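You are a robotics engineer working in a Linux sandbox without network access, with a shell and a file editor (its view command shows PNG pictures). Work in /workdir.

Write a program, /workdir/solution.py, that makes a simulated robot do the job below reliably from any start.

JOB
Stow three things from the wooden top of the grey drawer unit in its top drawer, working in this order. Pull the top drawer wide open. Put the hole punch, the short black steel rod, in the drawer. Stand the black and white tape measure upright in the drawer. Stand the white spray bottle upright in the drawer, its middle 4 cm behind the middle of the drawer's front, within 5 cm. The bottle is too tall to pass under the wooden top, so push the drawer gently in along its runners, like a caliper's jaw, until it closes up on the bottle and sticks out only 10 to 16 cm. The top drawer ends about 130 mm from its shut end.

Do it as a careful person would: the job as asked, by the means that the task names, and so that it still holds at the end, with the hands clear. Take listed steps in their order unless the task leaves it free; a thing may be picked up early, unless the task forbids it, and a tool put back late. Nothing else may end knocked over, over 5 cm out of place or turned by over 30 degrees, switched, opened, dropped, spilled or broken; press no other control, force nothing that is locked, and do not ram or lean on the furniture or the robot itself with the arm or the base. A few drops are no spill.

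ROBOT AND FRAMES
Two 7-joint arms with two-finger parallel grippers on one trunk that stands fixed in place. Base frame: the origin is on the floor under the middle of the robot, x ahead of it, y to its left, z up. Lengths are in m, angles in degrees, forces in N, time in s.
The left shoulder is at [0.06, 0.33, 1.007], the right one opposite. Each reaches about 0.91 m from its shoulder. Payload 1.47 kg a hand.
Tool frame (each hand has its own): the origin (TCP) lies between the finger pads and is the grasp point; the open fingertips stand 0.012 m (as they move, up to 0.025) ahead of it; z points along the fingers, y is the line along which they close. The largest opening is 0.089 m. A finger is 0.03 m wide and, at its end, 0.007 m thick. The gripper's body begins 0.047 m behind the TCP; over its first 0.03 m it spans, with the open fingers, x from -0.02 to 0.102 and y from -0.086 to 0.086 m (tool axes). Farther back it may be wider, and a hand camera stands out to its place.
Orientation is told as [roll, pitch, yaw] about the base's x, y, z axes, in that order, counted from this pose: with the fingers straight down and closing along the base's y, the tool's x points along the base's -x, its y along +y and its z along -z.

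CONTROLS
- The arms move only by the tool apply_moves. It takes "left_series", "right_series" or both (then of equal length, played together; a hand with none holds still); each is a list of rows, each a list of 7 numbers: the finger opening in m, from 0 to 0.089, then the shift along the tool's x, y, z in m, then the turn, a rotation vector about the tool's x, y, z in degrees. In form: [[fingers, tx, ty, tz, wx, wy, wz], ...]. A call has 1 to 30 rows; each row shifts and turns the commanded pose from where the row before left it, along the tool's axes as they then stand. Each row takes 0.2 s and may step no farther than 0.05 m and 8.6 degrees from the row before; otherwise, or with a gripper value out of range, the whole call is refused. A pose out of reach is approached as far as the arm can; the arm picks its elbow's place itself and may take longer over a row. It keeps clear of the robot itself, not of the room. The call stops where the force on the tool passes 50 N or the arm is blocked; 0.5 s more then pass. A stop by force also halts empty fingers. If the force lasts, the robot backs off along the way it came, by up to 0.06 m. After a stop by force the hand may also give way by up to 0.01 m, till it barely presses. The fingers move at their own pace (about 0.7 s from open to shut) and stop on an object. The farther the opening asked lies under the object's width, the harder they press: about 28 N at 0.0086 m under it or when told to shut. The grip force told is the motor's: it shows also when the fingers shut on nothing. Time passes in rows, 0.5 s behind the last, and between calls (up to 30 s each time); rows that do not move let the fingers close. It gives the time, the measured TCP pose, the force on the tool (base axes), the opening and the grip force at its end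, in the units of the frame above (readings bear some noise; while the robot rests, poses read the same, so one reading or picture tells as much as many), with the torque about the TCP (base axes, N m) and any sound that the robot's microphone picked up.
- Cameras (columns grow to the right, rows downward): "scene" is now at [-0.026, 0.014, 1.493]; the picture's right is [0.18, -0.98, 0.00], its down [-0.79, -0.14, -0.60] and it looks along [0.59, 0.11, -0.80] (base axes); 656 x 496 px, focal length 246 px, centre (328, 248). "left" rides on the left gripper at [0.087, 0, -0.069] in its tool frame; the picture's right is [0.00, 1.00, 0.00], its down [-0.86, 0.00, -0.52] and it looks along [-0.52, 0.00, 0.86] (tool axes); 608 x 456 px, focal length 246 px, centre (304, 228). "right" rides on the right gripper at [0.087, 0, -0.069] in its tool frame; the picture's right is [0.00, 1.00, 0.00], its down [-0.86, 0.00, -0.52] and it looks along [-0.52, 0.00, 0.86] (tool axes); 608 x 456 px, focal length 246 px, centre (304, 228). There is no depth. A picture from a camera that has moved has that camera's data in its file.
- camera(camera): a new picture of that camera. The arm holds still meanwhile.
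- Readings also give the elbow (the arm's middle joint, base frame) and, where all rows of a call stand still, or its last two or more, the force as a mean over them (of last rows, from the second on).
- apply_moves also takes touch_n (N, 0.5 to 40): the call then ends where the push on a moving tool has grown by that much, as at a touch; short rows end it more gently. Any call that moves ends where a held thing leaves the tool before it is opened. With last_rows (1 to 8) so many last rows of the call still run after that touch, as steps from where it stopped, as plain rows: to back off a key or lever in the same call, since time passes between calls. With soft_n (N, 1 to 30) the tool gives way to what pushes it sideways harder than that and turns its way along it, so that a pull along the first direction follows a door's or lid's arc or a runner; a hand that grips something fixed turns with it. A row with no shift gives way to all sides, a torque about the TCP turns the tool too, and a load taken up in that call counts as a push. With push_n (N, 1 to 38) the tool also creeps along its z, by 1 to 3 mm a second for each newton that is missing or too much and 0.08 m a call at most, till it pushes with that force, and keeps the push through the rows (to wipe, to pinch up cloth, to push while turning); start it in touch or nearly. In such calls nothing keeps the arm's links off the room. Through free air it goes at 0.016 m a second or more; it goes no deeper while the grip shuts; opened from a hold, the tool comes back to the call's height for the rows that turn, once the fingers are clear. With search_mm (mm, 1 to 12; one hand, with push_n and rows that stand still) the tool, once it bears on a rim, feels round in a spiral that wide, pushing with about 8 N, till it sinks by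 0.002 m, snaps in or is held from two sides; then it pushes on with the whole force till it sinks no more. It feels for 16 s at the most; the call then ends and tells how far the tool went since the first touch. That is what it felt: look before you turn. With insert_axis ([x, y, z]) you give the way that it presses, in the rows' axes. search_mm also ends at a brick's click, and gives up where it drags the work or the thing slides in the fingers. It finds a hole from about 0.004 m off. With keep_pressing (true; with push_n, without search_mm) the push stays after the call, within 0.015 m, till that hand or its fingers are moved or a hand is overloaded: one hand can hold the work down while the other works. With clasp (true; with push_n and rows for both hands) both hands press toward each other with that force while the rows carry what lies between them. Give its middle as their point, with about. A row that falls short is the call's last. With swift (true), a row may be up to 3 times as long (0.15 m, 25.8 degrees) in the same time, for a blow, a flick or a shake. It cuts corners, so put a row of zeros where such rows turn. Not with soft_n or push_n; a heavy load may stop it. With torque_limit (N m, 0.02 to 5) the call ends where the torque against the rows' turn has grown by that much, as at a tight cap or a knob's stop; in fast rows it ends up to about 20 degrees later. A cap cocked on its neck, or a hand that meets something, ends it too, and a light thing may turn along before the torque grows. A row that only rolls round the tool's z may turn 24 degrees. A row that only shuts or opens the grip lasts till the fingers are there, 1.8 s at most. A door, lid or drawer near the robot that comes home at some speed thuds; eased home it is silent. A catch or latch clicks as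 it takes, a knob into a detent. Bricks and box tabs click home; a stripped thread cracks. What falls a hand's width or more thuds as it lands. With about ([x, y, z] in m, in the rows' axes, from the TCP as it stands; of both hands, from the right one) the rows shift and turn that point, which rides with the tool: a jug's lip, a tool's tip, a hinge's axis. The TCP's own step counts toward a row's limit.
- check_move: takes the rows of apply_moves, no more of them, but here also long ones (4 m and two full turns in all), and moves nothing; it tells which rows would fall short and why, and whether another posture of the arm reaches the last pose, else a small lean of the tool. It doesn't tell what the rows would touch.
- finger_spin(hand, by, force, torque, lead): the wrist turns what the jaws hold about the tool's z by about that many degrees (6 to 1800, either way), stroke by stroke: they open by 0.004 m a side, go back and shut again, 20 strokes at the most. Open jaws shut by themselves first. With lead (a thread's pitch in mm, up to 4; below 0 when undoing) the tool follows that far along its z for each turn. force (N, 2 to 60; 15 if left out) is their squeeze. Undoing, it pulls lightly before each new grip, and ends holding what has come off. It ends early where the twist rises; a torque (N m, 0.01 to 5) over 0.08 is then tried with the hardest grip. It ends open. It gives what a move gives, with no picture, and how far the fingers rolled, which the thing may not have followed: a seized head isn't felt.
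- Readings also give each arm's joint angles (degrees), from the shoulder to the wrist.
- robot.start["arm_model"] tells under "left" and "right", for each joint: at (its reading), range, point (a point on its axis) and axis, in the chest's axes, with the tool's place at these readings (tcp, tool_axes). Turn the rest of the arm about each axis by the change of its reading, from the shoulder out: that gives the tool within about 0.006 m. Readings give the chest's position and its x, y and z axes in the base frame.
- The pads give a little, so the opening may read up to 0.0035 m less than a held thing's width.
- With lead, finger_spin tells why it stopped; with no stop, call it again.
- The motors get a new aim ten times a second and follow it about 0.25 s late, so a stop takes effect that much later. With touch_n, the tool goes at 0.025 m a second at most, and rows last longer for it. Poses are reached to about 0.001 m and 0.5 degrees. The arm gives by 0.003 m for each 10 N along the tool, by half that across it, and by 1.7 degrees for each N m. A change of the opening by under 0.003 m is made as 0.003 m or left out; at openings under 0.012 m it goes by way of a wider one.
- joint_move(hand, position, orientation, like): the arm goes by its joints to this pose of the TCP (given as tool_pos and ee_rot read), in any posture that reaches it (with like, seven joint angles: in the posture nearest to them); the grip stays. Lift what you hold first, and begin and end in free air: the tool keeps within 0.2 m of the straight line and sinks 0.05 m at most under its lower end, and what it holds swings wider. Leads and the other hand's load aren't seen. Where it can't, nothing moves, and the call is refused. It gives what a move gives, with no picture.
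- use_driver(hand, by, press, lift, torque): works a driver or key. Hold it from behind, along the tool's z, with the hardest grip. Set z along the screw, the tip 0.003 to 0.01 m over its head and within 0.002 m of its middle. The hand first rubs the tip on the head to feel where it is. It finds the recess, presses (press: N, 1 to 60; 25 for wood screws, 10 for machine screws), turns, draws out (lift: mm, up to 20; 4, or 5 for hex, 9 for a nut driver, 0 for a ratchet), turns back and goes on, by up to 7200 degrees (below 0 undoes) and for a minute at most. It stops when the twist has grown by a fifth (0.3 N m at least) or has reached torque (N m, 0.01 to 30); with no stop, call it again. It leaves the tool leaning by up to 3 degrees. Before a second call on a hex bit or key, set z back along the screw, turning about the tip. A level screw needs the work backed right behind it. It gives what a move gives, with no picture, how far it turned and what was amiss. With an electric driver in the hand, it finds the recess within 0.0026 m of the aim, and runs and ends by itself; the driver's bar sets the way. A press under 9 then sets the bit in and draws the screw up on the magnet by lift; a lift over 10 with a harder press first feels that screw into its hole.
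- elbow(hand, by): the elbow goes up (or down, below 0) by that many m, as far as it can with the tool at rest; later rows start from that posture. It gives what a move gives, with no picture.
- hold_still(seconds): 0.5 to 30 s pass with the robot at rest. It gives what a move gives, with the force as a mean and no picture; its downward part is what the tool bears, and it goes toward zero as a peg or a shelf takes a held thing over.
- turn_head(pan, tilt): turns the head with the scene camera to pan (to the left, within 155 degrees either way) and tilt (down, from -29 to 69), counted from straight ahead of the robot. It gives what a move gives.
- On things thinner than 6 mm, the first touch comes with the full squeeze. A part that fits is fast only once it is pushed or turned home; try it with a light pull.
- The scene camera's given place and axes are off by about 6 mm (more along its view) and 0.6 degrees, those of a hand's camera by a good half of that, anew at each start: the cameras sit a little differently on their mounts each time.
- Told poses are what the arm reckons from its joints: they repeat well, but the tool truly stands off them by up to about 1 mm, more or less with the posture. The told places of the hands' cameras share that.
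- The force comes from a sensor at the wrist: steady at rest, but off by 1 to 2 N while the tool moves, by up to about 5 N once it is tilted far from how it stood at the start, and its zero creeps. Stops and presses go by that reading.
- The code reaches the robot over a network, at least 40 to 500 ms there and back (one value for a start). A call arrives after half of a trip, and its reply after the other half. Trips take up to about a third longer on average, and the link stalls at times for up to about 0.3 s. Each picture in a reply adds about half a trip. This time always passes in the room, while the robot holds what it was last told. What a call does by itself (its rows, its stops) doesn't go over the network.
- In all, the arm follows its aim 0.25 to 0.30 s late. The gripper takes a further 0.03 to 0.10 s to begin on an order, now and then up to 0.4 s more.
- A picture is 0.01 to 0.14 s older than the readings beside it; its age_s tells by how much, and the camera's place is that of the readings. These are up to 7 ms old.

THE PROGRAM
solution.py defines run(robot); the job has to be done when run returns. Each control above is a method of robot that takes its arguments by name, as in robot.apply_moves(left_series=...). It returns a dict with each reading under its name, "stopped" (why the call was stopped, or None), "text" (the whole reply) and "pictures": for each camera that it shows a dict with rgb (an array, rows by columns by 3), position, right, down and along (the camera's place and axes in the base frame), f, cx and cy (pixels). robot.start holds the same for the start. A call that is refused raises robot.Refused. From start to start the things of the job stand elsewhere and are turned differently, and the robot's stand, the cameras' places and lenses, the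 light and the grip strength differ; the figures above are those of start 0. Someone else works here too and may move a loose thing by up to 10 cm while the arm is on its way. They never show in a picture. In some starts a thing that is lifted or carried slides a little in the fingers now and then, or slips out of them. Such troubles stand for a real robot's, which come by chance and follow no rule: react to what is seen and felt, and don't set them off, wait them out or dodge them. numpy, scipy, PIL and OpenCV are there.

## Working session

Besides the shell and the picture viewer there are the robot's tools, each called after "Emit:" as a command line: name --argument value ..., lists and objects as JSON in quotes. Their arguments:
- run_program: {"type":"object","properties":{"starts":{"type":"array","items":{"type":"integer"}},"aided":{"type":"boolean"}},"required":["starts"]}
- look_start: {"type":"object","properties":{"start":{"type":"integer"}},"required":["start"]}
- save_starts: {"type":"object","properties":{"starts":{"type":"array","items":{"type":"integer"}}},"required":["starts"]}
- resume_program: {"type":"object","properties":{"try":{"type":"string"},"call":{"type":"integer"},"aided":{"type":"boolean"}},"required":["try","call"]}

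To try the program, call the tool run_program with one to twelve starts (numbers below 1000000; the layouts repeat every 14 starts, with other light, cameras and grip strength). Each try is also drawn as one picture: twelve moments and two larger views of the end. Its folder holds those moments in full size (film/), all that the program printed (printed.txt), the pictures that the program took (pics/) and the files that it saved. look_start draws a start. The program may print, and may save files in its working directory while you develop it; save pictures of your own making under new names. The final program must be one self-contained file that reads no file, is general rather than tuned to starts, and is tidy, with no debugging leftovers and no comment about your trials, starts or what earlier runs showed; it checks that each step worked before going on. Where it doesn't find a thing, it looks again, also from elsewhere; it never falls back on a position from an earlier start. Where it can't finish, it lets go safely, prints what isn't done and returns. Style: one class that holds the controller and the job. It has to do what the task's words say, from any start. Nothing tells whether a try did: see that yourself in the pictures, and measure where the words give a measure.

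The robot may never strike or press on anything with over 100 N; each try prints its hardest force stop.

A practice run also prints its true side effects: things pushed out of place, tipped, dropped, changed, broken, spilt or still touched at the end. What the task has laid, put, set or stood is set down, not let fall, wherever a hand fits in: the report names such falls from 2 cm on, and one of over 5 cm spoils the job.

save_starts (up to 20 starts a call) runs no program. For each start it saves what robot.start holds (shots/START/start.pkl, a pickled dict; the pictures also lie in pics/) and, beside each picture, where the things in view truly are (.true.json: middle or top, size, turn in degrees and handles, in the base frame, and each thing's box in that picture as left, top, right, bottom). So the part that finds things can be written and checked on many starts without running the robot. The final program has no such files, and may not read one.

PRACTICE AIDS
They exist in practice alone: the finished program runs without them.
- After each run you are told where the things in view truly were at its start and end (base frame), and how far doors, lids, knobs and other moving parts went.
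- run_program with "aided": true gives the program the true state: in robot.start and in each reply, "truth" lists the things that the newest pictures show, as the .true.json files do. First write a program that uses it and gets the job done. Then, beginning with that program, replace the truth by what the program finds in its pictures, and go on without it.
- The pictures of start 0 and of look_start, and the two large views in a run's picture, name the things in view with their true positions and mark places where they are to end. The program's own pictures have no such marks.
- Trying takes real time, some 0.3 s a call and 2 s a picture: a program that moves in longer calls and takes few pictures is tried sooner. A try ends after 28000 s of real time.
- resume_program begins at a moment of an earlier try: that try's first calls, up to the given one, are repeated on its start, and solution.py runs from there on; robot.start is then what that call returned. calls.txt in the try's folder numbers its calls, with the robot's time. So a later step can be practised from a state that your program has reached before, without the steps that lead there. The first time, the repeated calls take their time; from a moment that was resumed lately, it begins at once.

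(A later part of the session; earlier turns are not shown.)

```bash
cd /workdir; ls; ls dev; wc -l dev/stow.py; diff dev/stow_v12.py dev/stow.py
```

```text
dev
o.png
pics
runs
shots
solution.py
start0
aid.py
c1.py
cands.pkl
cands2.pkl
d1.py
d2.py
d3.py
drop.py
dropb.py
droptape.py
e1.py
e2.py
e3.py
e4.py
e5.py
e6.py
f1.py
f2.py
fake.py
g1.py
i1.py
lib0.py
logs.py
m202.png
m324.png
m430.png
mkres.py
mont.py
p1.py
p2.py
probe.py
probe2.py
probe3.py
pv.py
q1.py
q10.py
q2.py
q3.py
q4.py
q5.py
q6.py
q7.py
q8.py
q9.py
r1.py
res1.py
res430.py
res430b.py
res430c.py
s1.py
s2.py
s3.py
s4.py
s5.py
s6.py
s7.py
sh.py
slide.py
sm.sh
steps.png
stow.py
stow_v1.py
stow_v10.py
stow_v11.py
stow_v12.py
stow_v2.py
stow_v3.py
stow_v4.py
stow_v5.py
stow_v6.py
stow_v7.py
stow_v8.py
stow_v9.py
t1.py
t10.py
t11.py
t12.py
t13.py
t14.py
t15.py
t16.py
t17.py
t2.py
t3.py
t4.py
t5.py
t6.py
t7.py
t8.py
t9.py
tape_eps.pkl
td.py
u1.py
u2.py
u3.py
v1.py
v2.py
v3.py
v4.py
v5.py
v6.py
ver.png
ver.py
vz.py
1430 dev/stow.py
188c188
< ROD_MIDDLE, CASE_MIDDLE, BELLY, UNDER_HEAD = (0, 0, 0.006), (0, 0, 0.0335), (0, 0, 0.1), 0.236
---
> ROD_MIDDLE, CASE_MIDDLE, BELLY, NECK, UNDER_HEAD = (0, 0, 0.006), (0, 0, 0.0335), (0, 0, 0.1), 0.19, 0.236
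238c238,239
<             *(make_grip(aim((0, 0, 0.19), 180 + side, tilt, roll) @ shift(z=-0.008), 0.031, 0.076, 4 + abs(side) / 50)
---
>             *(make_grip(aim((0, 0, NECK), 180 + side, tilt, roll) @ shift(z=-0.008), 0.031, 0.076,
>                         4 + abs(side) / 50 + (90 - tilt) / 15)
927c928,931
<     def retreat(load, share=1.0):
---
>     def by_the_neck(load):
>         return load is not None and load[0] == BOTTLE and inv(load[1])[2, 3] < UNDER_HEAD
> 
>     def retreat(self, load, share=1.0):
931c935
<         if load and load[0] == BOTTLE and inv(load[1])[2, 3] < UNDER_HEAD:
---
>         if self.by_the_neck(load):
1194c1198,1199
<         A bottle that has sunk in the jaws and trails is first lifted, so that it hangs straight."""
---
>         A bottle that has sunk in the jaws and trails is first lifted, so that it hangs straight. A slide in the
>         jaws can feel like a touch, so an early touch has to take weight off the hand or to come again and again."""
1203,1206c1208,1215
<         met = self.feel(hand, shift(z=-0.015) @ rest, 2.5)
<         early = self.tool(hand)[2, 3] - rest[2, 3]
<         if self.width(hand) < 0.005:
<             raise RuntimeError(f"the {name} slipped from the jaws")
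---
>         borne = self.weight(hand)
>         for _ in range(4):
>             met = self.feel(hand, shift(z=-0.015) @ rest, 2.5)
>             early = self.tool(hand)[2, 3] - rest[2, 3]
>             if self.width(hand) < 0.005:
>                 raise RuntimeError(f"the {name} slipped from the jaws")
>             if not met or early < 0.005 or borne - self.weight(hand) > 2:
>                 break
1212c1221,1223
<         """Open the jaws a little and back away from what is between them; at a snag, ease off and open them wide."""
---
>         """Open the jaws a little and back away from what is between them; at a snag, ease off and open them wide.
> 
>         If the bottle has sunk so that its head rests on the fingers, they first go down to its neck again."""
1213a1225
>         sunk = inv(self.held[1])[2, 3] - NECK if self.by_the_neck(self.held) else 0
1219a1232,1233
>         if sunk > 0.008:
>             self.feel(hand, shift(z=-sunk) @ self.tool(hand), 12)
```

```bash
cd /workdir; sed -n 1,420p dev/stow.py
```

```text
"""Stow a hole punch, a tape measure and a spray bottle in the top drawer of a drawer unit.

Things are found by drawing simple models of them into the pictures and moving each model till its colours fit.
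Moves are planned against boxes and balls that bound the furniture, the things and the arms. After every step
the robot looks again and takes up the first step that does not hold.

Poses are 4 x 4 matrices in the frame of the unit: its origin is the middle of the wooden top's upper front edge,
x points into the unit, y to the left and z up. Lengths are in m, angles in degrees, forces in N.
"""
import collections
import functools
import itertools

import cv2
import numpy as np
from numpy.linalg import inv, norm
from scipy.spatial.transform import Rotation


# ---- Geometry ----

def shift(x=0.0, y=0.0, z=0.0):
    pose = np.eye(4)
    pose[:3, 3] = x, y, z
    return pose


def turn(axis, degrees):
    i, j = {"x": (1, 2), "y": (2, 0), "z": (0, 1)}[axis]
    pose = np.eye(4)
    pose[i, i] = pose[j, j] = np.cos(np.radians(degrees))
    pose[j, i] = np.sin(np.radians(degrees))
    pose[i, j] = -pose[j, i]
    return pose


def aim(position, heading=0.0, tilt=0.0, roll=0.0):
    """Tool pose whose fingers lean by tilt from straight down toward heading."""
    down = np.diag([-1.0, 1.0, -1.0, 1.0])
    return shift(*position) @ turn("z", heading) @ turn("y", -tilt) @ down @ turn("z", roll)


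def carry_points(poses, points):
    return points @ np.swapaxes(poses[..., :3, :3], -1, -2) + poses[..., None, :3, 3]


def apart(a, b):
    """Distance and angle between poses."""
    cosine = (np.sum(a[..., :3, :3] * b[..., :3, :3], axis=(-1, -2)) - 1) / 2
    return norm(a[..., :3, 3] - b[..., :3, 3], axis=-1), np.degrees(np.arccos(np.clip(cosine, -1, 1)))


def direction(vectors):
    return vectors / np.maximum(norm(vectors, axis=-1, keepdims=True), 1e-9)


def dot(a, b):
    return np.sum(a * b, axis=-1)


def across(vectors, normal):
    """Directions of the vectors' parts that are square to normal."""
    return direction(vectors - normal * dot(vectors, normal)[..., None])


def angle_between(a, b):
    return np.degrees(np.arccos(np.clip(dot(a, b), -1, 1)))


def block(low, high, pose=np.eye(4), margin=0.0):
    """Box as its middle's pose and its half sizes."""
    low, high = np.array(low, float), np.array(high, float)
    return pose @ shift(*(low + high) / 2), (high - low) / 2 + margin


def lattice(*axes):
    return np.array(list(itertools.product(*axes)), float)


def rings(*sections):
    """Points round a body whose sections (z, half length, half width) are ovals."""
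    angles = np.linspace(0, 2 * np.pi, 16, endpoint=False)
    return np.array([(a * np.cos(t), b * np.sin(t), z) for z, a, b in sections for t in angles])


def slab(outline, *ys):
    """Points of a plate with this outline (x, z) between the given y."""
    return np.array([(x, y, z) for x, z in outline for y in ys])


def arc(radius, height, degrees):
    return [(radius * np.cos(t), height + radius * np.sin(t)) for t in np.radians(np.arange(0, degrees + 1, 20))]


def ramp(values, low, high):
    return np.clip((values - low) / (high - low), 0, 1)


def square(radius):
    return np.ones((2 * int(radius) + 1,) * 2, np.uint8)


def first(entry):
    return entry[0]


def climb(score, state, moves, rounds):
    """Pattern search: make any move that raises the score, with ever smaller steps."""
    best, size = score(state), 1.0
    for _ in range(60):
        before = best
        for move, sign in itertools.product(moves, (1, -1)):
            trial = move(state, sign * size)
            value = score(trial)
            if value > best:
                best, state = value, trial
        if best == before:
            size /= 2
            if size < 0.5 ** rounds:
                break
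    return best, state


# ---- The robot and the drawer unit ----

HANDS = {"left": 1, "right": -1}
CAMERAS = (*HANDS, "scene")
OPEN = 0.088
CAMERA_PLACE = (0.087, 0, -0.069)
UPPER_ARM, FOREARM, WRIST_OFFSET, HAND_LENGTH = 0.298, 0.351, 0.076, 0.247
STAND_EDGE = 0.16
PARKED_JOINTS = [0, -50, -16, 123, 12, 93, 122]

TOP_HEIGHT, TOP_DEPTH, TOP_HALF_WIDTH, TOP_THICKNESS = 0.9, 0.598, 0.308, 0.021
FRONT_FACE, FRONT_THICKNESS, FRONT_TOP = 0.028, 0.032, -0.029
HANDLE_LEVEL, FLOOR_LEVEL, WALL_TOP, INNER_HALF_WIDTH = -0.0955, -0.135, -0.058, 0.257
TOP_POINTS = lattice(np.linspace(0, TOP_DEPTH, 12), np.linspace(-1, 1, 12) * TOP_HALF_WIDTH, (-TOP_THICKNESS, 0))
WORK_DEPTH, SIDE_WALL = 0.4, 0.74

BOTTLE_SETBACK, LIFT, TRIES = 0.04, 0.025, 10
YAWS = range(0, 360, 15)


# ---- The things ----

PUNCH, TAPE, BOTTLE = "hole punch", "tape measure", "spray bottle"

# What a pixel counts for a part's paint, by what lies behind the part and by what the pixel shows: wood, white,
# black, orange, a thin dark streak, and more light than its neighbours. The margin round a thing is bare, unlike
# that round a shadow.
PAINTS = BLANK, WHITE, BLACK, ORANGE, PRINTED, DISC, MARGIN, STREAK, STREAK_MARGIN = range(9)
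EVIDENCE = {
    "room": {WHITE: (-0.5, 0, -0.3, -0.5, 0, 0), ORANGE: (-1, -1, -1, 3, 0, 0)},
    "top": {WHITE: (-1, 1, 0.3, 0, 0, 0), ORANGE: (-1, -1, -1, 3, 0, 0), PRINTED: (-0.3, 1, 0.7, 1, 0, 0),
            BLACK: (-1, 0.4, 1, -1, 0, -1), DISC: (-0.6, 1, 0.6, 0, 0, 1), MARGIN: (0, -0.4, -0.4, 0, 0, 0),
            STREAK: (-0.2, 0.3, 0, -1, 1.2, 0), STREAK_MARGIN: (0, -0.2, -0.2, 0, -0.5, 0)},
    "drawer": {WHITE: (-0.5, 0, -0.3, 0, 0, 0), ORANGE: (0, -1, -1, 3, 0, 0), PRINTED: (0.6, 0, 0, 1, 0, 0),
               BLACK: (-0.5, -0.35, 0.3, -1, 0, -3), DISC: (0, 0, 0, 0, 0, 1.5), MARGIN: (0, 0, -0.3, 0, 0, 0),
               STREAK: (-1, -0.2, -0.2, -1, 1.2, 0), STREAK_MARGIN: (0, 0, 0, 0, -0.5, 0)},
}


def make_grip(pose, width, gap, cost, skew=0):
    """A way to take a thing: the tool's pose on it, its width there and the opening that goes over it.

    A thing that is taken askew turns to the jaws as they shut."""
    return {"pose": turn("z", skew) @ pose, "width": width, "gap": gap, "cost": cost, "skew": skew}


def on_head(heading, tilt, roll):
    """Tool pose whose fingertips are on the bottle's axis and just clear of its collar."""
    sine, cosine = np.sin(np.radians(tilt)), np.cos(np.radians(tilt))
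    return turn("z", heading) @ aim((-0.015 * sine, 0, 0.2295 + 0.0256 * cosine + 0.015 * sine), 0, tilt, roll)


def tipped(lean):
    """Pose of the bottle when it leans by this angle over a long edge of its base."""
    edge = shift(y=-np.copysign(0.028, lean))
    return edge @ turn("x", lean) @ inv(edge)


def lean_of(pose):
    return np.degrees(np.arctan2(pose[2, 1], pose[2, 2]))


ROD = rings((-0.047, 0.6, 0.6), (-0.03, 1, 1), (0.047, 1, 1))[:, ::-1]
CASE = slab(arc(0.036, -0.002, 180) + [(-0.0355, -0.034), (0.0355, -0.034)], -0.013, 0.013)
ROD_MIDDLE, CASE_MIDDLE, BELLY, NECK, UNDER_HEAD = (0, 0, 0.006), (0, 0, 0.0335), (0, 0, 0.1), 0.19, 0.236
ON_A_FACE = [shift(z=0.016) @ turn("x", side) @ inv(shift(*CASE_MIDDLE)) for side in (90, -90)]
ON_THE_RIM = [shift(z=0.0345) @ turn("y", roll) @ inv(shift(*CASE_MIDDLE)) for roll in (98, 130, 165)]

# A thing's frame lies in the middle of its underside, x along its length. "boxes" and "balls" bound it. "rests"
# are the ways it can stand or lie. "parts" and "margin" are painted convex bodies, and "mark" is the paint, middle
# and radius of its most telling part. To count as seen it needs the "least score" (from afar, from close by) and,
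# from close by, the "least agreement" (on the top, in the drawer).
THINGS = {
    PUNCH: {
        "boxes": [((-0.048, -0.008, 0), (0.048, 0.008, 0.015))],
        "balls": [(x, 0, 0.008, 0.008) for x in np.linspace(-0.042, 0.042, 7)],
        "grips": [make_grip(aim(ROD_MIDDLE, heading, tilt, roll), 0.012, 0.042, tilt / 25 + abs(skew) / 10, skew)
                  for heading in (0, 180) for skew in (0, -20, 20)
                  for tilt in range(0, 41, 10) for roll in (0, 180) if tilt or not heading],
        "rests": [np.eye(4)],
        "parts": [(STREAK, ROD * (1, 0.005, 0.005) + ROD_MIDDLE)],
        "margin": [(STREAK_MARGIN, lattice((-0.065, 0.065), (-0.024, 0.024), (0,)) + ROD_MIDDLE),
                   (BLANK, ROD * (1.1, 0.011, 0.011) + ROD_MIDDLE)],
        "mark": (STREAK, ROD_MIDDLE, 0.006),
        "least score": (12, 2.5),
        "least agreement": (0.4, 0.4),
    },
    TAPE: {
        "boxes": [((-0.036, -0.016, 0), (0.036, 0.016, 0.067))],
        "balls": [(x, 0, z, 0.017) for x in (-0.022, 0, 0.022) for z in (0.017, 0.05)],
        "grips": [
            *(make_grip(aim((0, 0, height), heading + side, tilt, roll), width, gap, cost + tilt / 60)
              for heading, height, width, gap, cost in ((0, 0.035, 0.032, 0.077, 0), (90, 0.03, 0.072, OPEN, 1.5))
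              for side in (0, 180) for tilt in range(0, 181, 10) for roll in (0, 180) if tilt or not side),
            *(make_grip(shift(*CASE_MIDDLE) @ turn("x", side) @ aim((0, 0, 0), heading, tilt, roll), 0.067, OPEN,
                        2 + tilt / 60)
              for side in (90, -90) for heading in (0, 180) for tilt in (0, 20, 40) for roll in (0, 180))],
        "rests": [np.eye(4), *ON_A_FACE],
        "parts": [(BLACK, CASE + CASE_MIDDLE), *((DISC, slab(arc(0.027, 0.033, 340), y)) for y in (-0.015, 0.015))],
        "margin": [(MARGIN, CASE * (1.5, 2, 1.5) + CASE_MIDDLE), (BLANK, CASE * (1.15, 1.3, 1.15) + CASE_MIDDLE)],
        "mark": (BLACK, CASE_MIDDLE, 0.02),
        "least score": (22, 3),
        "least agreement": (0.35, 0.25),
    },
    BOTTLE: {
        "boxes": [((-0.055, -0.032, 0), (0.055, 0.032, 0.13)), ((-0.04, -0.027, 0.13), (0.04, 0.027, 0.195)),
                  ((-0.062, -0.019, 0.195), (0.044, 0.019, 0.272))],
        "balls": [*((x, 0, z, 0.029) for x in (-0.025, 0.025) for z in (0.029, 0.07, 0.11)),
                  (0, 0, 0.16, 0.025), (0, 0, 0.2, 0.02), (-0.04, 0, 0.21, 0.012),
                  *((x, 0, 0.25, 0.02) for x in (-0.042, -0.01, 0.024))],
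        "grips": [
            *(make_grip(on_head(heading, tilt, roll), 0.027, 0.072, tilt / 45 + abs(skew) / 12, skew)
              for heading in (0, 180) for skew in (0, -20, 20)
              for tilt in range(0, 81, 10) for roll in (0, 180) if tilt or heading),
            *(make_grip(aim((0, 0, NECK), 180 + side, tilt, roll) @ shift(z=-0.008), 0.031, 0.076,
                        4 + abs(side) / 50 + (90 - tilt) / 15)
              for side in (0, -25, 25, -50, 50) for tilt in (65, 80, 90) for roll in (0, 180))],
        "rests": [np.eye(4), *(tipped(side * lean) for lean in (90, 82, 75, 67, 58, 47, 30) for side in (1, -1))],
        "parts": [(PRINTED, rings((0.002, 0.051, 0.028), (0.1, 0.052, 0.029))),
                  (WHITE, rings((0.1, 0.052, 0.029), (0.135, 0.038, 0.023))),
                  (WHITE, rings((0.135, 0.038, 0.023), (0.172, 0.014, 0.013))),
                  (WHITE, rings((0.172, 0.013, 0.013), (0.205, 0.013, 0.013))),
                  (ORANGE, rings((0.205, 0.0155, 0.0155), (0.225, 0.0155, 0.0155))),
                  (ORANGE, rings((0.225, 0.01, 0.01), (0.236, 0.01, 0.01))),
                  (WHITE, slab([(-0.044, 0.242), (-0.044, 0.268), (0.03, 0.269), (0.04, 0.24), (0, 0.236)],
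                               -0.013, 0.013)),
                  (ORANGE, lattice((-0.058, -0.044), (-0.009, 0.009), (0.246, 0.264))),
                  (ORANGE, slab([(-0.046, 0.198), (-0.041, 0.198), (-0.028, 0.24), (-0.04, 0.242)], -0.006, 0.006))],
        "margin": [],
        "mark": (ORANGE, (0, 0, 0.22), 0.012),
        "least score": (45, 8),
        "least agreement": (0.55, 0.2),
    },
}


class Stower:
    """The controller and the job."""

    def __init__(self, robot):
        self.robot = robot
        self.state = dict(robot.start)
        self.jaws = {hand: OPEN for hand in HANDS}
        self.unit, self.unit_touched = np.eye(4), False
        self.opening, self.ajar = 0.0, False
        self.places, self.set_down, self.studied = {}, set(), set()
        self.held, self.tare = None, 0.0
        self.tries, self.misses = collections.Counter(), collections.defaultdict(list)
        self.wood_tones = {camera: (0.22, -0.38) for camera in CAMERAS}
        self.offsets = {camera: np.zeros(2) for camera in CAMERAS}

    # ---- Moving the arms ----

    def call(self, control, **arguments):
        try:
            reply = getattr(self.robot, control)(**arguments)
        except self.robot.Refused as refusal:
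            raise RuntimeError(f"{control} was refused ({refusal})") from None
        self.state.update(reply)
        return reply

    def tool(self, hand):
        roll, pitch, yaw = self.state[f"{hand}_ee_rot"]
        pose = turn("z", yaw) @ turn("y", pitch) @ turn("x", roll) @ aim((0, 0, 0))
        return inv(self.unit) @ shift(*self.state[f"{hand}_tool_pos"]) @ pose

    def width(self, hand):
        return self.state[f"{hand}_gripper_width"]

    def weight(self, hand):
        return -self.state[f"{hand}_force"][2]

    def rows(self, hand, path, stride, swing):
        """Rows that take the tool through the poses of path."""
        rows, here = [], self.tool(hand)
        for there in path:
            offset = there[:3, 3] - here[:3, 3]
            rotation = Rotation.from_matrix(here[:3, :3].T @ there[:3, :3]).as_rotvec()
            count = int(max(norm(offset) / stride, np.degrees(norm(rotation)) / swing)) + 1
            for k in range(count):
                axes = here[:3, :3] @ Rotation.from_rotvec(rotation * k / count).as_matrix()
                rows.append([self.jaws[hand], *(axes.T @ offset / count).tolist(),
                             *np.degrees(rotation / count).tolist()])
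            here = there
        return rows

    def reachable(self, hand, path):
        try:
            reply = self.robot.check_move(**{f"{hand}_series": self.rows(hand, path, 1.0, 180)})
        except self.robot.Refused:
            return False
        return "fall short" not in reply["text"]

    def glide(self, hand, path, stride=0.035, swing=8.0, **options):
        """Follow path, raising an elbow that sinks or nears the wall; returns why the arm stopped, or None."""
        rows, batch = self.rows(hand, path, stride, swing), 30 if options or self.held else 12
        for begin in range(0, len(rows), batch):
            _, y, z = self.from_base(self.state[f"{hand}_elbow"])
            if y > SIDE_WALL - 0.2 or z < self.shoulder(hand)[2] + 0.06:
                self.call("elbow", hand=hand, by=0.2)
            stopped = self.call("apply_moves", **{f"{hand}_series": rows[begin:begin + batch]}, **options)["stopped"]
            if stopped:
                return stopped
        return None

    def move(self, hand, path, **options):
        """Follow path to its end, or raise."""
        stopped = self.glide(hand, path, **options)
        distance, angle = apart(self.tool(hand), path[-1])
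        if stopped or distance > 0.012 or angle > 5:
            raise RuntimeError(f"the {hand} hand did not arrive: {(stopped or 'out of reach').split(';')[0]}")

    def feel(self, hand, goal, newtons=3.0):
        """Go toward goal until the tool meets something; tells whether it did."""
        return bool(self.glide(hand, [goal], 0.005, touch_n=newtons))

    def set_jaws(self, hand, width, **options):
        self.jaws[hand] = float(width)
        self.call("apply_moves", **{f"{hand}_series": [[self.jaws[hand], 0, 0, 0, 0, 0, 0]] * 2}, **options)
        return self.width(hand)

    def travel(self, hand, goal):
        """Go to goal by a clear route; False if there is none."""
        for path in self.routes(hand, self.tool(hand), goal, self.jaws[hand]):
            if self.reachable(hand, path):
                self.move(hand, path)
                return True
        return False

    def parking(self, hand):
        """Pose beside the drawer, out of the head's view, from which the hand's camera sees the top."""
        side = HANDS[hand]
        return inv(self.unit) @ aim((0.3, 0.38 * side, 1.2), -45 * side, 28)

    def parked(self, hand):
        distance, angle = apart(self.tool(hand), self.parking(hand))
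        return distance < 0.02 and angle < 8

    def park(self, but=None):
        """Park the hands, except the one named, each in its usual posture."""
        for hand in HANDS:
            if hand == but or self.parked(hand):
                continue
            self.jaws[hand] = OPEN
            if not self.travel(hand, self.parking(hand)):
                self.feel(hand, shift(z=max(0.02, 0.35 - self.tool(hand)[2, 3])) @ self.tool(hand), 10)
            twisted = np.abs(np.subtract(self.state[f"{hand}_joint angles"], PARKED_JOINTS)).max() > 12
            if twisted or not self.parked(hand):
                pose = self.unit @ self.parking(hand) @ inv(aim((0, 0, 0)))
                self.call("joint_move", hand=hand, position=pose[:3, 3].tolist(), like=PARKED_JOINTS,
                          orientation=Rotation.from_matrix(pose[:3, :3]).as_euler("xyz", degrees=True).tolist())

    # ---- The robot's shape and the room's ----

    @staticmethod
    def fingertip(width):
        """How far the fingertips stand ahead of the TCP at this opening."""
        return np.sqrt(0.055 ** 2 - (width / 2 - 0.008) ** 2) - 0.0294

    def hand_balls(self, width):
        """Spheres (x, y, z, radius) that cover the hand, in the tool frame."""
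        tip, half = self.fingertip(width), width / 2
        side = [(x, half + 0.004, tip - 0.004, 0.004) for x in (-0.012, 0, 0.012)]
        side += [(x, half + 0.007, tip - back, 0.008) for x in (-0.009, 0.009) for back in (0.018, 0.034)]
        side += [(0, half + 0.014, tip - 0.052, 0.015), (0, 0.041 + 0.4 * width, -0.045 - 0.3 * width, 0.015),
                 (-0.01, 0.04, -0.06, 0.015), (0.02, 0.04, -0.06, 0.015),
                 (0.005, 0.024, -0.08, 0.035), (0.003, 0.018, -0.115, 0.04), (0, 0.014, -0.15, 0.042)]
        middle = [(-0.044, 0, -0.097, 0.026), (0.087, 0, -0.078, 0.028), (0.055, 0, -0.1, 0.016),
                  (0, 0, -0.19, 0.046), (0, 0, -0.23, 0.046), (0, 0, -0.27, 0.046)]
        return np.array(side + [(x, -y, z, r) for x, y, z, r in side] + middle)

    def from_base(self, point):
        return carry_points(inv(self.unit), np.array([point]))[0]

    def shoulder(self, hand):
        start = self.robot.start
        return self.from_base(np.add(start["arm_model"][hand]["point"][1], start["chest position"]))

    def posture(self, hand, poses):
        """Wrist, elbow, the last joint's angle from its stop, and the cost of the arm's strain."""
        shoulder, axis = self.shoulder(hand), poses[..., :3, 2]
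        heel = poses[..., :3, 3] - HAND_LENGTH * axis
        span = norm(heel + WRIST_OFFSET * across(shoulder - heel, axis) - shoulder, axis=-1)
        elbow = shoulder + (0, 0, 0.1)
        for _ in range(3):
            crank = across(elbow - heel, axis)
            wrist = heel + WRIST_OFFSET * crank
            line, length = direction(wrist - shoulder), norm(wrist - shoulder, axis=-1, keepdims=True)
            along = np.clip((length ** 2 + UPPER_ARM ** 2 - FOREARM ** 2) / (2 * length), -UPPER_ARM, UPPER_ARM)
            elbow = shoulder + along * line + np.sqrt(UPPER_ARM ** 2 - along ** 2) * across(np.eye(3)[2], line)
        twist = np.degrees(np.arctan2(dot(crank, poses[..., :3, 1]), dot(crank, poses[..., :3, 0]))) % 360
        forearm = direction(wrist - elbow)
        bend = angle_between(direction(heel - elbow), axis)
        roll = angle_between(across(axis, forearm), across(shoulder - elbow, forearm))
        strain = (np.maximum(span - 0.6, 0) / 0.03 + np.maximum(0.3 - span, 0) / 0.05
                  + np.maximum(np.abs(twist - 180) - 135, 0) / 20
                  + np.maximum(25 - bend, 0) / 15 + np.maximum(bend - 125, 0) / 20
```

```bash
cd /workdir; sed -n 420,800p dev/stow.py
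```

```text
                  + np.maximum(25 - bend, 0) / 15 + np.maximum(bend - 125, 0) / 20
                  + np.maximum(roll - 75, 0) / 20)
        return wrist, elbow, twist, np.where((span > 0.643) | (span < 0.2), np.inf, strain)

    def inner_face(self):
        return FRONT_FACE + FRONT_THICKNESS - self.opening

    def obstacles(self, hand, ignore):
        """Boxes to keep off; the first two are the faces that things stand on."""
        face, inner = FRONT_FACE - self.opening, self.inner_face()
        top = block((0, -TOP_HALF_WIDTH, -TOP_THICKNESS), (TOP_DEPTH, TOP_HALF_WIDTH, 0))
        floor = block((inner, -0.27, -0.17), (0.1, 0.27, FLOOR_LEVEL))
        sides = [block((inner, y - 0.012, -0.17), (0.1, y + 0.012, WALL_TOP + 0.005))
                 for y in (-INNER_HALF_WIDTH - 0.01, INNER_HALF_WIDTH + 0.01)]
        body = block((FRONT_FACE, -0.29, -TOP_HEIGHT), (TOP_DEPTH, 0.29, -TOP_THICKNESS))
        shelves = block((0.12, -2, -TOP_HEIGHT), (1, -0.37, 1.5))
        walls = [block((x, y, -TOP_HEIGHT), (1, 2, 1.5)) for x, y in ((TOP_DEPTH, -2), (-2, SIDE_WALL))]
        other_hand = block((-0.07, -0.07, -0.32), (0.11, 0.07, 0.02), self.tool("left" if hand == "right" else "right"))
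        boxes = [top, floor, *sides, body, shelves, *walls, other_hand]
        if "front" not in ignore:
            boxes += [block((face, -0.3, -0.175), (inner, 0.3, FRONT_TOP)),
                      block((face - 0.028, -0.05, HANDLE_LEVEL - 0.02), (face, 0.05, HANDLE_LEVEL + 0.02))]
        if "back" not in ignore:
            boxes.append(block((WORK_DEPTH, -TOP_HALF_WIDTH, 0), (TOP_DEPTH, TOP_HALF_WIDTH, 0.065)))
        for name, pose in self.places.items():
            if name not in ignore:
                boxes += [block(low, high, pose, 0.003) for low, high in THINGS[name]["boxes"]]
        return boxes

    def clearance(self, hand, poses, width, ignore=(), load=None):
        """Least gaps of arm, hand and load to the standing faces and to all else; the arm's twist and strain."""
        balls = self.hand_balls(width)
        if load:
            name, in_hand = load
            cover = np.array(THINGS[name]["balls"])
            balls = np.vstack([balls, np.column_stack([carry_points(in_hand, cover[:, :3]), cover[:, 3]])])
        wrist, elbow, twist, strain = self.posture(hand, poses)
        shares = np.linspace(0, 1, 6)
        forearm = wrist[..., None, :] + shares[:, None] * (elbow - wrist)[..., None, :]
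        points = np.float32(np.concatenate([carry_points(poses, balls[:, :3]), forearm], axis=-2))
        radii = np.concatenate([balls[:, 3], 0.055 + 0.035 * shares])
        gaps = []
        for pose, half in self.obstacles(hand, ignore):
            beyond = np.abs((points - np.float32(pose[:3, 3])) @ np.float32(pose[:3, :3])) - np.float32(half)
            x, y, z = np.moveaxis(np.maximum(beyond, 0), -1, 0)
            gaps.append((np.sqrt(x * x + y * y + z * z) - radii).min(axis=-1))
        return np.min(gaps[:2], axis=0), np.min(gaps[2:], axis=0), twist, strain

    def pose_cost(self, hand, poses, width, ignore=(), load=None):
        ground, other, _, strain = self.clearance(hand, np.array(poses), width, ignore, load)
        tightness = np.maximum(0.03 - other, 0) / 0.012 + np.maximum(0.008 - other, 0) / 0.001
        return np.where((ground < -0.003) | (other < 0.001), np.inf, strain + tightness)

    # ---- Pictures ----

    def project(self, view, points):
        """Pixels and depths of points."""
        seen = carry_points(view["lens"] @ self.unit, points)
        return seen[..., :2] / np.maximum(seen[..., 2:], 0.02) + view["offset"], seen[..., 2]

    def outline(self, view, points):
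        """The outline of a convex body in sixteenths of a pixel, or None if it is behind the camera."""
        pixels, depths = self.project(view, points)
        ahead = depths > 0.02
        return cv2.convexHull(np.int32(16 * pixels[ahead]))[:, 0] if ahead.sum() > 2 else None

    def stencil(self, view, bodies, grow=0):
        """The pixels that show these convex bodies."""
        mask = np.zeros(view["tones"].shape[1:], np.uint8)
        for points in bodies:
            outline = self.outline(view, points)
            if outline is not None:
                cv2.fillConvexPoly(mask, outline, 1, shift=4)
        return cv2.dilate(mask, square(grow)) > 0

    def arm_pieces(self, hand, whole):
        """The convex pieces of the jaws and, if whole, of the rest of the arm."""
        tool, half, tip = self.tool(hand), self.width(hand) / 2 - 0.003, self.fingertip(self.width(hand)) + 0.003
        pad = [(half, tip), (half + 0.014, tip), (half + 0.027, tip - 0.04), (half, tip - 0.04)]
        links = [(half, tip - 0.035), (half + 0.034, tip - 0.035), (half + 0.045, -0.055), (0.004, -0.055)]
        pieces = [np.array([(x, side * y, z) for x in (-0.02, 0.02) for y, z in piece])
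                  for piece in (pad, links) for side in (-1, 1)]
        pieces.append(lattice((-0.03, 0.036), (-0.1, 0.1), (-0.08, -0.047)))
        if not whole:
            return [carry_points(tool, piece) for piece in pieces]
        pieces += [rings((-0.06, 0.045, 0.062), (-0.29, 0.05, 0.05)),
                   lattice((0.03, 0.115), (-0.026, 0.026), (-0.11, -0.055))]
        joints = [tool[:3, 3] - HAND_LENGTH * tool[:3, 2], self.posture(hand, tool)[0],
                  self.from_base(self.state[f"{hand}_elbow"]), self.shoulder(hand)]
        ball = 0.075 * direction(lattice(*[(-1, 0, 1)] * 3))
        return ([carry_points(tool, piece) for piece in pieces]
                + [np.vstack([one + ball, other + ball]) for one, other in zip(joints, joints[1:])])

    def make_view(self, camera, picture):
        """A picture as the tones of its pixels (red, blue, brightness), its projection and what the arms hide."""
        axes = np.array([picture[key] for key in ("right", "down", "along")])
        optics = np.array([[picture["f"], 0, picture["cx"] - 0.5], [0, picture["f"], picture["cy"] - 0.5], [0, 0, 1]])
        lens = np.vstack([optics @ np.column_stack([axes, -axes @ picture["position"]]), (0, 0, 0, 1)])
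        red, green, blue = np.moveaxis(np.log(cv2.GaussianBlur(np.float32(picture["rgb"]), (0, 0), 0.6) + 8), -1, 0)
        view = {"camera": camera, "lens": lens, "offset": np.zeros(2), "f": picture["f"],
                "eye": self.from_base(picture["position"]),
                "tones": np.array([red - green, blue - green, np.maximum(red, green)])}
        view["hidden"] = self.stencil(view, [piece for hand in HANDS if hand == camera or not self.parked(hand)
                                             for piece in self.arm_pieces(hand, hand != camera)])
        return view

    def photo(self, camera):
        return self.make_view(camera, self.call("camera", camera=camera)["pictures"][camera])

    def backdrops(self, view):
        """The pixels that show the top, and those that show the drawer's inside."""
        top, (x, y, _) = self.stencil(view, [TOP_POINTS]), view["eye"]
        levels = [WALL_TOP, FLOOR_LEVEL] if x > self.inner_face() and abs(y) < INNER_HALF_WIDTH else [WALL_TOP]
        inside = lattice(np.linspace(self.inner_face(), 0.1, 16), np.linspace(-1, 1, 16) * INNER_HALF_WIDTH, levels)
        return top, self.stencil(view, [inside]) & ~top

    def sort_colours(self, view):
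        """Share each pixel among wood, white, black and orange, going by the wood's own tone, and find streaks."""
        (red, blue, light), (top, drawer) = view["tones"], self.backdrops(view)
        wooden = top & ~view["hidden"] & (red - blue > 0.36) & (red > 0.05) & (red < 0.42)
        floor = drawer & ~view["hidden"]
        if wooden.sum() > 500:
            self.wood_tones[view["camera"]] = np.median(red[wooden]), np.median(blue[wooden])
        wood_red, wood_blue = self.wood_tones[view["camera"]]
        dark = np.where(drawer, np.median(light[floor]) - 0.05 if floor.any() else 0,
                        np.median(light[wooden] if wooden.sum() > 500 else light)) - light
        grey = ramp(wood_red - red + blue - wood_blue, 0.15, 0.35)
        black = np.maximum(grey * ramp(dark, 0.3, 0.7), ramp(dark, 0.6, 1.0))
        orange = ramp(red - wood_red, 0.12, 0.3) * (1 - black)
        white = grey * (1 - black - orange)
        sizes = [0.011 * view["f"] / max(view["eye"][2] - level, 0.06) for level in (FLOOR_LEVEL, 0)]
        filled = [cv2.morphologyEx(light, cv2.MORPH_CLOSE, square(size)) for size in sizes]
        streak = ramp(np.where(drawer, *filled) - light, 0.15, 0.5) * np.minimum(0.5 + black + 2 * white, 1)
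        shown, lighter = np.float32(~view["hidden"]), 0
        for size, pixels in zip(sizes, (drawer, top)):
            total, count = (cv2.GaussianBlur(part * shown * pixels, (0, 0), size / 2) for part in (light, 1))
            lighter += pixels * (light - total / (count + 1e-6))
        view["colours"] = np.float32([1 - white - black - orange, white, black, orange, streak, lighter]) * shown

    def prepare(self, view):
        """Work out what each pixel counts for each paint.

        Views from afar are shifted to fit the top; the shifts are found while no arm hides it."""
        camera = view["camera"]
        self.sort_colours(view)
        if all(map(self.parked, HANDS)):
            moves = [lambda offset, size, axis=axis: offset + 2 * size * axis for axis in np.eye(2)]
            _, self.offsets[camera] = climb(lambda offset: self.top_fit({**view, "offset": offset}),
                                            np.zeros(2), moves, 2)
        if camera not in HANDS or self.parked(camera):
            view["offset"] = self.offsets[camera]
        top, view["drawer"] = self.backdrops(view)
        view["gains"] = np.zeros((len(PAINTS), *top.shape), np.float32)
        for backdrop, pixels in (("room", ~top & ~view["drawer"]), ("top", top), ("drawer", view["drawer"])):
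            for paint, weights in EVIDENCE[backdrop].items():
                view["gains"][paint] += np.tensordot(np.float32(weights), view["colours"], 1) * pixels
        return view

    def look(self, camera):
        return self.prepare(self.photo(camera))

    # ---- Finding the unit ----

    def top_pixels(self, view):
        return self.stencil(view, [TOP_POINTS]) & ~view["hidden"]

    def top_fit(self, view):
        """How much more of the top's outline is filled with wood than with anything else."""
        return (view["colours"][0][self.top_pixels(view)] - 0.5).sum()

    def fit_unit(self, views, seeds):
        """Move the unit's frame from the seed with the warmest colour to where the views show the top.

        Tells whether the top's outline is then wood for the most part."""
        def warmth(unit):
            self.unit = unit
            tones = np.hstack([view["tones"][:2, self.top_pixels(view)] for view in views])
            return np.minimum(tones[0] - tones[1], 0.7).sum() / (tones.shape[1] + 3000)

        def score(unit):
            self.unit = unit
            return sum(self.top_fit(view) for view in views)

        moves = [lambda unit, size, axis=axis: shift(*0.02 * size * np.array(axis)) @ unit
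                 for axis in ((1, 0, 0), (0, 1, 0), (0, 0, 1), (1, 0, -1), (2, 0, -1))]
        moves.append(lambda unit, size: unit @ turn("z", 3 * size))
        self.unit = max(seeds, key=warmth)
        for rounds in (1, 4):
            for view in views:
                self.sort_colours(view)
            best, self.unit = climb(score, self.unit, moves, rounds)
        area = sum(self.top_pixels(view).sum() for view in views)
        return best > 0.15 * area > 0 and abs(self.unit[2, 3] - TOP_HEIGHT) < 0.15

    def find_unit(self):
        """Find the top roughly, turning the head if need be, and then finely from the parked hands."""
        seeds = [shift(x, y, TOP_HEIGHT) for x, y in lattice(np.arange(0.35, 0.9, 0.1), np.arange(-0.4, 0.45, 0.1))]
        pans = [0, 35, -35]
        while not self.fit_unit([self.photo(camera) for camera in CAMERAS], seeds):
            if not pans:
                raise RuntimeError("the drawer unit is nowhere to be seen")
            self.call("turn_head", pan=pans.pop(0), tilt=50)
        self.park()
        if not self.fit_unit([self.photo(camera) for camera in CAMERAS], [self.unit]):
            raise RuntimeError("the drawer unit's top is not where it was first seen")
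        if abs(self.unit[1, 0]) < np.sin(np.radians(2)):
            self.unit = shift(*self.unit[:3, 3])

    # ---- Finding the things ----

    @staticmethod
    def level_under(pose):
        """Height of the face under a thing: the top's or the drawer floor's."""
        return 0.0 if pose[2, 3] > FLOOR_LEVEL / 2 and pose[0, 3] > -0.03 else FLOOR_LEVEL

    def in_drawer(self, pose):
        return self.level_under(pose) == FLOOR_LEVEL

    @staticmethod
    def mark(name, pose):
        """Where a thing's most telling part is."""
        return carry_points(pose, np.array([THINGS[name]["mark"][1]]))[0]

    def gains(self, view, name, pose):
        """Draw a thing at a pose; returns what each pixel in the drawing's box counts for it, in cm2."""
        margin, parts = ([(paint, carry_points(pose, points)) for paint, points in THINGS[name][key]]
                         for key in ("margin", "parts"))
        parts.sort(key=lambda part: -norm(part[1].mean(axis=0) - view["eye"]))
        drawn = [(paint, self.outline(view, points)) for paint, points in margin + parts]
        drawn = [(paint, outline) for paint, outline in drawn if outline is not None]
        if not drawn:
            return np.zeros(1)
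        corners = np.vstack([outline for _, outline in drawn]) // 16
        (left, top), (right, bottom) = np.maximum([corners.min(axis=0), corners.max(axis=0) + 2], 0)
        gains = view["gains"][:, top:bottom, left:right]
        if not gains.size:
            return np.zeros(1)
        paints = np.zeros(gains.shape[1:], np.uint8)
        for paint, outline in drawn:
            cv2.fillConvexPoly(paints, np.int32(outline - (16 * left, 16 * top)), paint, shift=4)
        if name != BOTTLE and self.in_drawer(pose):
            paints *= view["drawer"][top:bottom, left:right]
        distance = norm((pose[:3, 3] if name == BOTTLE else self.mark(name, pose)) - view["eye"])
        return np.take_along_axis(gains, paints[None], 0) * (100 * distance / view["f"]) ** 2

    def support(self, views, name, pose):
        """How well the views bear a pose out. One that speaks against it counts half: the thing may be covered."""
        x, y, _ = carry_points(pose, THINGS[name]["parts"][0][1]).T
        if self.in_drawer(pose):
            fits = (x.min() > self.inner_face() - 0.008 and np.abs(y).max() < INNER_HALF_WIDTH + 0.004
                    and x.mean() < (0 if name == TAPE else 0.03))
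        else:
            fits = x.mean() < WORK_DEPTH and abs(y.mean()) < TOP_HALF_WIDTH
        if not fits:
            return -np.inf
        sums = np.array([self.gains(view, name, pose).sum() for view in views])
        return np.maximum(sums, 0.5 * sums).sum()

    def agreement(self, views, name, pose):
        """The share by which the pixels that speak for a pose outweigh those against it."""
        gains = np.concatenate([self.gains(view, name, pose).ravel() for view in views])
        return gains.sum() / (np.abs(gains).sum() + 1)

    def hints(self, views, name, rest, level):
        """Votes and rough poses, resting thus on a face, at which the views agree on a thing's most telling paint."""
        (paint, _, radius), mark, cell = THINGS[name]["mark"], self.mark(name, rest), 0.004
        xs, side = ((self.inner_face() - cell, 0.07), INNER_HALF_WIDTH) if level else ((0, WORK_DEPTH), TOP_HALF_WIDTH)
        grid = np.stack(np.meshgrid(np.arange(*xs, cell), np.arange(-side, side, cell), [level]), -1)[:, :, 0]
        votes = np.zeros(grid.shape[:2], np.float32)
        for view in views:
            pixels, depths = self.project(view, grid + (0, 0, mark[2]))
            gains = view["gains"][paint].clip(0, 1) * (view["drawer"] if level and name != BOTTLE else 1)
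            plan = (depths > 0.05) * cv2.remap(gains, np.float32(pixels), None, cv2.INTER_LINEAR)
            votes += cv2.morphologyEx(plan, cv2.MORPH_CLOSE, square(radius / cell))
        votes = np.subtract(*(cv2.GaussianBlur(votes ** 2, (0, 0), size * radius / cell) for size in (1, 2)))
        peaks = (votes == cv2.dilate(votes, square(4))) & (votes > 0.03)
        return [(vote, shift(*spot - mark * (1, 1, 0)) @ rest) for vote, spot in zip(votes[peaks], grid[peaks])]

    def guesses(self, views, name):
        """The best of some poses round the best hints, both for a thing that stands and for one that has fallen."""
        found, rests, score = [], THINGS[name]["rests"], functools.partial(self.support, views, name)
        for group, count in ((rests[:1], 3), (rests[1:], 8)):
            hints = [hint for rest in group for level in (0.0, FLOOR_LEVEL)
                     for hint in self.hints(views, name, rest, level)]
            for _, pose in sorted(hints, key=first)[-count:]:
                found += sorted((shift(x, y) @ self.spun(name, pose, yaw) for yaw in YAWS[::2]
                                 for x, y in 0.013 * lattice((-1, 0, 1), (-1, 0, 1))), key=score)[-2:]
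        return sorted(found, key=score)[-6:]

    def spun(self, name, pose, degrees):
        centre = shift(*self.mark(name, pose))
        return centre @ turn("z", degrees) @ inv(centre) @ pose

    def leant(self, pose, degrees):
        """A fallen bottle's pose with more lean and its head over the same spot; one that stands stays so."""
        lean = lean_of(pose)
        if abs(lean) < 5:
            return pose
        leaning = pose @ inv(tipped(lean)) @ tipped(np.copysign(np.clip(abs(lean) + degrees, 12, 90), lean))
        return shift(*(self.mark(BOTTLE, pose) - self.mark(BOTTLE, leaning))[:2]) @ leaning

    def nudges(self, name):
        """Small moves of a thing on the face that it rests on."""
        moves = [lambda pose, size: self.spun(name, pose, 12 * size)]
        moves += [lambda pose, size, axis=axis: shift(*0.008 * size * axis) @ pose for axis in np.eye(3)[:2]]
        if name == BOTTLE:
            moves.append(lambda pose, size: self.leant(pose, 6 * size))
        return moves

    def search(self, views, name):
        """The score and the pose that the views bear out best anywhere on the top or in the drawer."""
        score, moves = functools.partial(self.support, views, name), self.nudges(name)
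        rough = sorted((climb(score, pose, moves, 1) for pose in self.guesses(views, name)), key=first)
        seeds = [pose for _, pose in rough[-2:]]
        seeds += [self.spun(name, pose, yaw) for pose in seeds[-1:] for yaw in (-25, 25, -90, 90, 180)]
        return max((climb(score, pose, moves, 3) for pose in seeds), key=first, default=(0, None))

    def refine(self, views, name, expected, moves, slack=0.03):
        """The score and the pose that the views bear out best near the expected one."""
        def score(pose):
            distance, angle = norm(self.mark(name, pose) - self.mark(name, expected)), apart(pose, expected)[1]
            support = self.support(views, name, pose)
            return support * np.exp(-(distance / slack) ** 2 - (angle / 30) ** 2) if support > 0 else support

        starts = [move(expected, size) for move in moves for size in (-1.5, -0.75, 0, 0.75, 1.5)]
        return max((climb(score, pose, moves, 3) for pose in sorted(starts, key=score)[-2:]), key=first)

    def without_others(self, view, name):
        """The view with the pixels of the other things left out."""
        bodies = [carry_points(pose, points) for other, pose in self.places.items() if other != name
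                  for _, points in THINGS[other]["parts"]]
        return {**view, "gains": view["gains"] * ~self.stencil(view, bodies, 2)}

    def locate(self, views, name):
        """Note where the views show a thing. A small one that was set down stays there unless seen elsewhere."""
        views = [self.without_others(view, name) for view in views]
        least, known = THINGS[name]["least score"][0], self.places.pop(name, None)
        fits = [self.search(views, name)]
        if known is not None:
            score, pose = self.refine(views, name, known, self.nudges(name))
            distance, angle = apart(pose, known)
            if name in self.set_down and name != BOTTLE and score < least:
                score, pose = least, known
            elif name in self.set_down and distance < 0.012 and angle < 15:
                pose = known
            fits.append((1.25 * score, pose))
        score, pose = max(fits, key=first)
        if name in self.studied and score > least and norm(self.mark(name, pose) - self.mark(name, known)) < 0.02:
            pose = known
        else:
            self.studied.discard(name)
        if score > least:
            self.places[name] = pose

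    def viewpoints(self):
        """Hands and tool poses from which a face of the tape measure is seen from close by, the best first."""
        middle, options = self.mark(TAPE, self.places[TAPE]), []
        tools = np.array([aim(middle, *angles) @ shift(z=-0.12) for angles in lattice(YAWS, (0, 15, 30), (0, 180))])
        sight = direction(carry_points(tools, np.array([CAMERA_PLACE]))[:, 0] - middle)
        cost = 8 * np.maximum(0.75 - np.abs(sight @ self.places[TAPE][:3, 1]), 0)
        if self.in_drawer(self.places[TAPE]):
            wall, top = (middle + sight * (level - FLOOR_LEVEL) / sight[:, 2:] for level in (WALL_TOP, 0))
            covered = [top[:, 0], self.inner_face() - wall[:, 0], np.abs(wall[:, 1]) - INNER_HALF_WIDTH]
            cost += 100 * np.maximum(np.max(covered, axis=0) + 0.03, 0)
        for hand in HANDS:
            options += [(total, hand, tool) for total, tool in zip(cost + self.pose_cost(hand, tools, OPEN), tools)]
        return [(hand, tool) for total, hand, tool in sorted(options, key=first)[:8] if np.isfinite(total)]

    def edge_share(self, view, points):
        """The share of a convex body's outline near which the picture steps from dark to light, going outward."""
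        outline = self.outline(view, points)
        if outline is None:
            return 0.0
        sides = np.roll(outline, -1, axis=0) - outline
        spots = (outline + sides * np.linspace(0.06, 0.94, 8)[:, None, None]) / 16
        outward = direction(sides[:, ::-1] * (1, -1))
        light = np.array([cv2.remap(view["tones"][2], np.float32(spots + step * outward), None, cv2.INTER_LINEAR,
                                    borderMode=cv2.BORDER_REPLICATE) for step in range(-4, 5)])
        steps = ramp((light[2:] - light[:-2]).max(axis=0), 0.05, 0.3)
        return np.average(steps.mean(axis=0), weights=norm(sides, axis=1) + 1)
```

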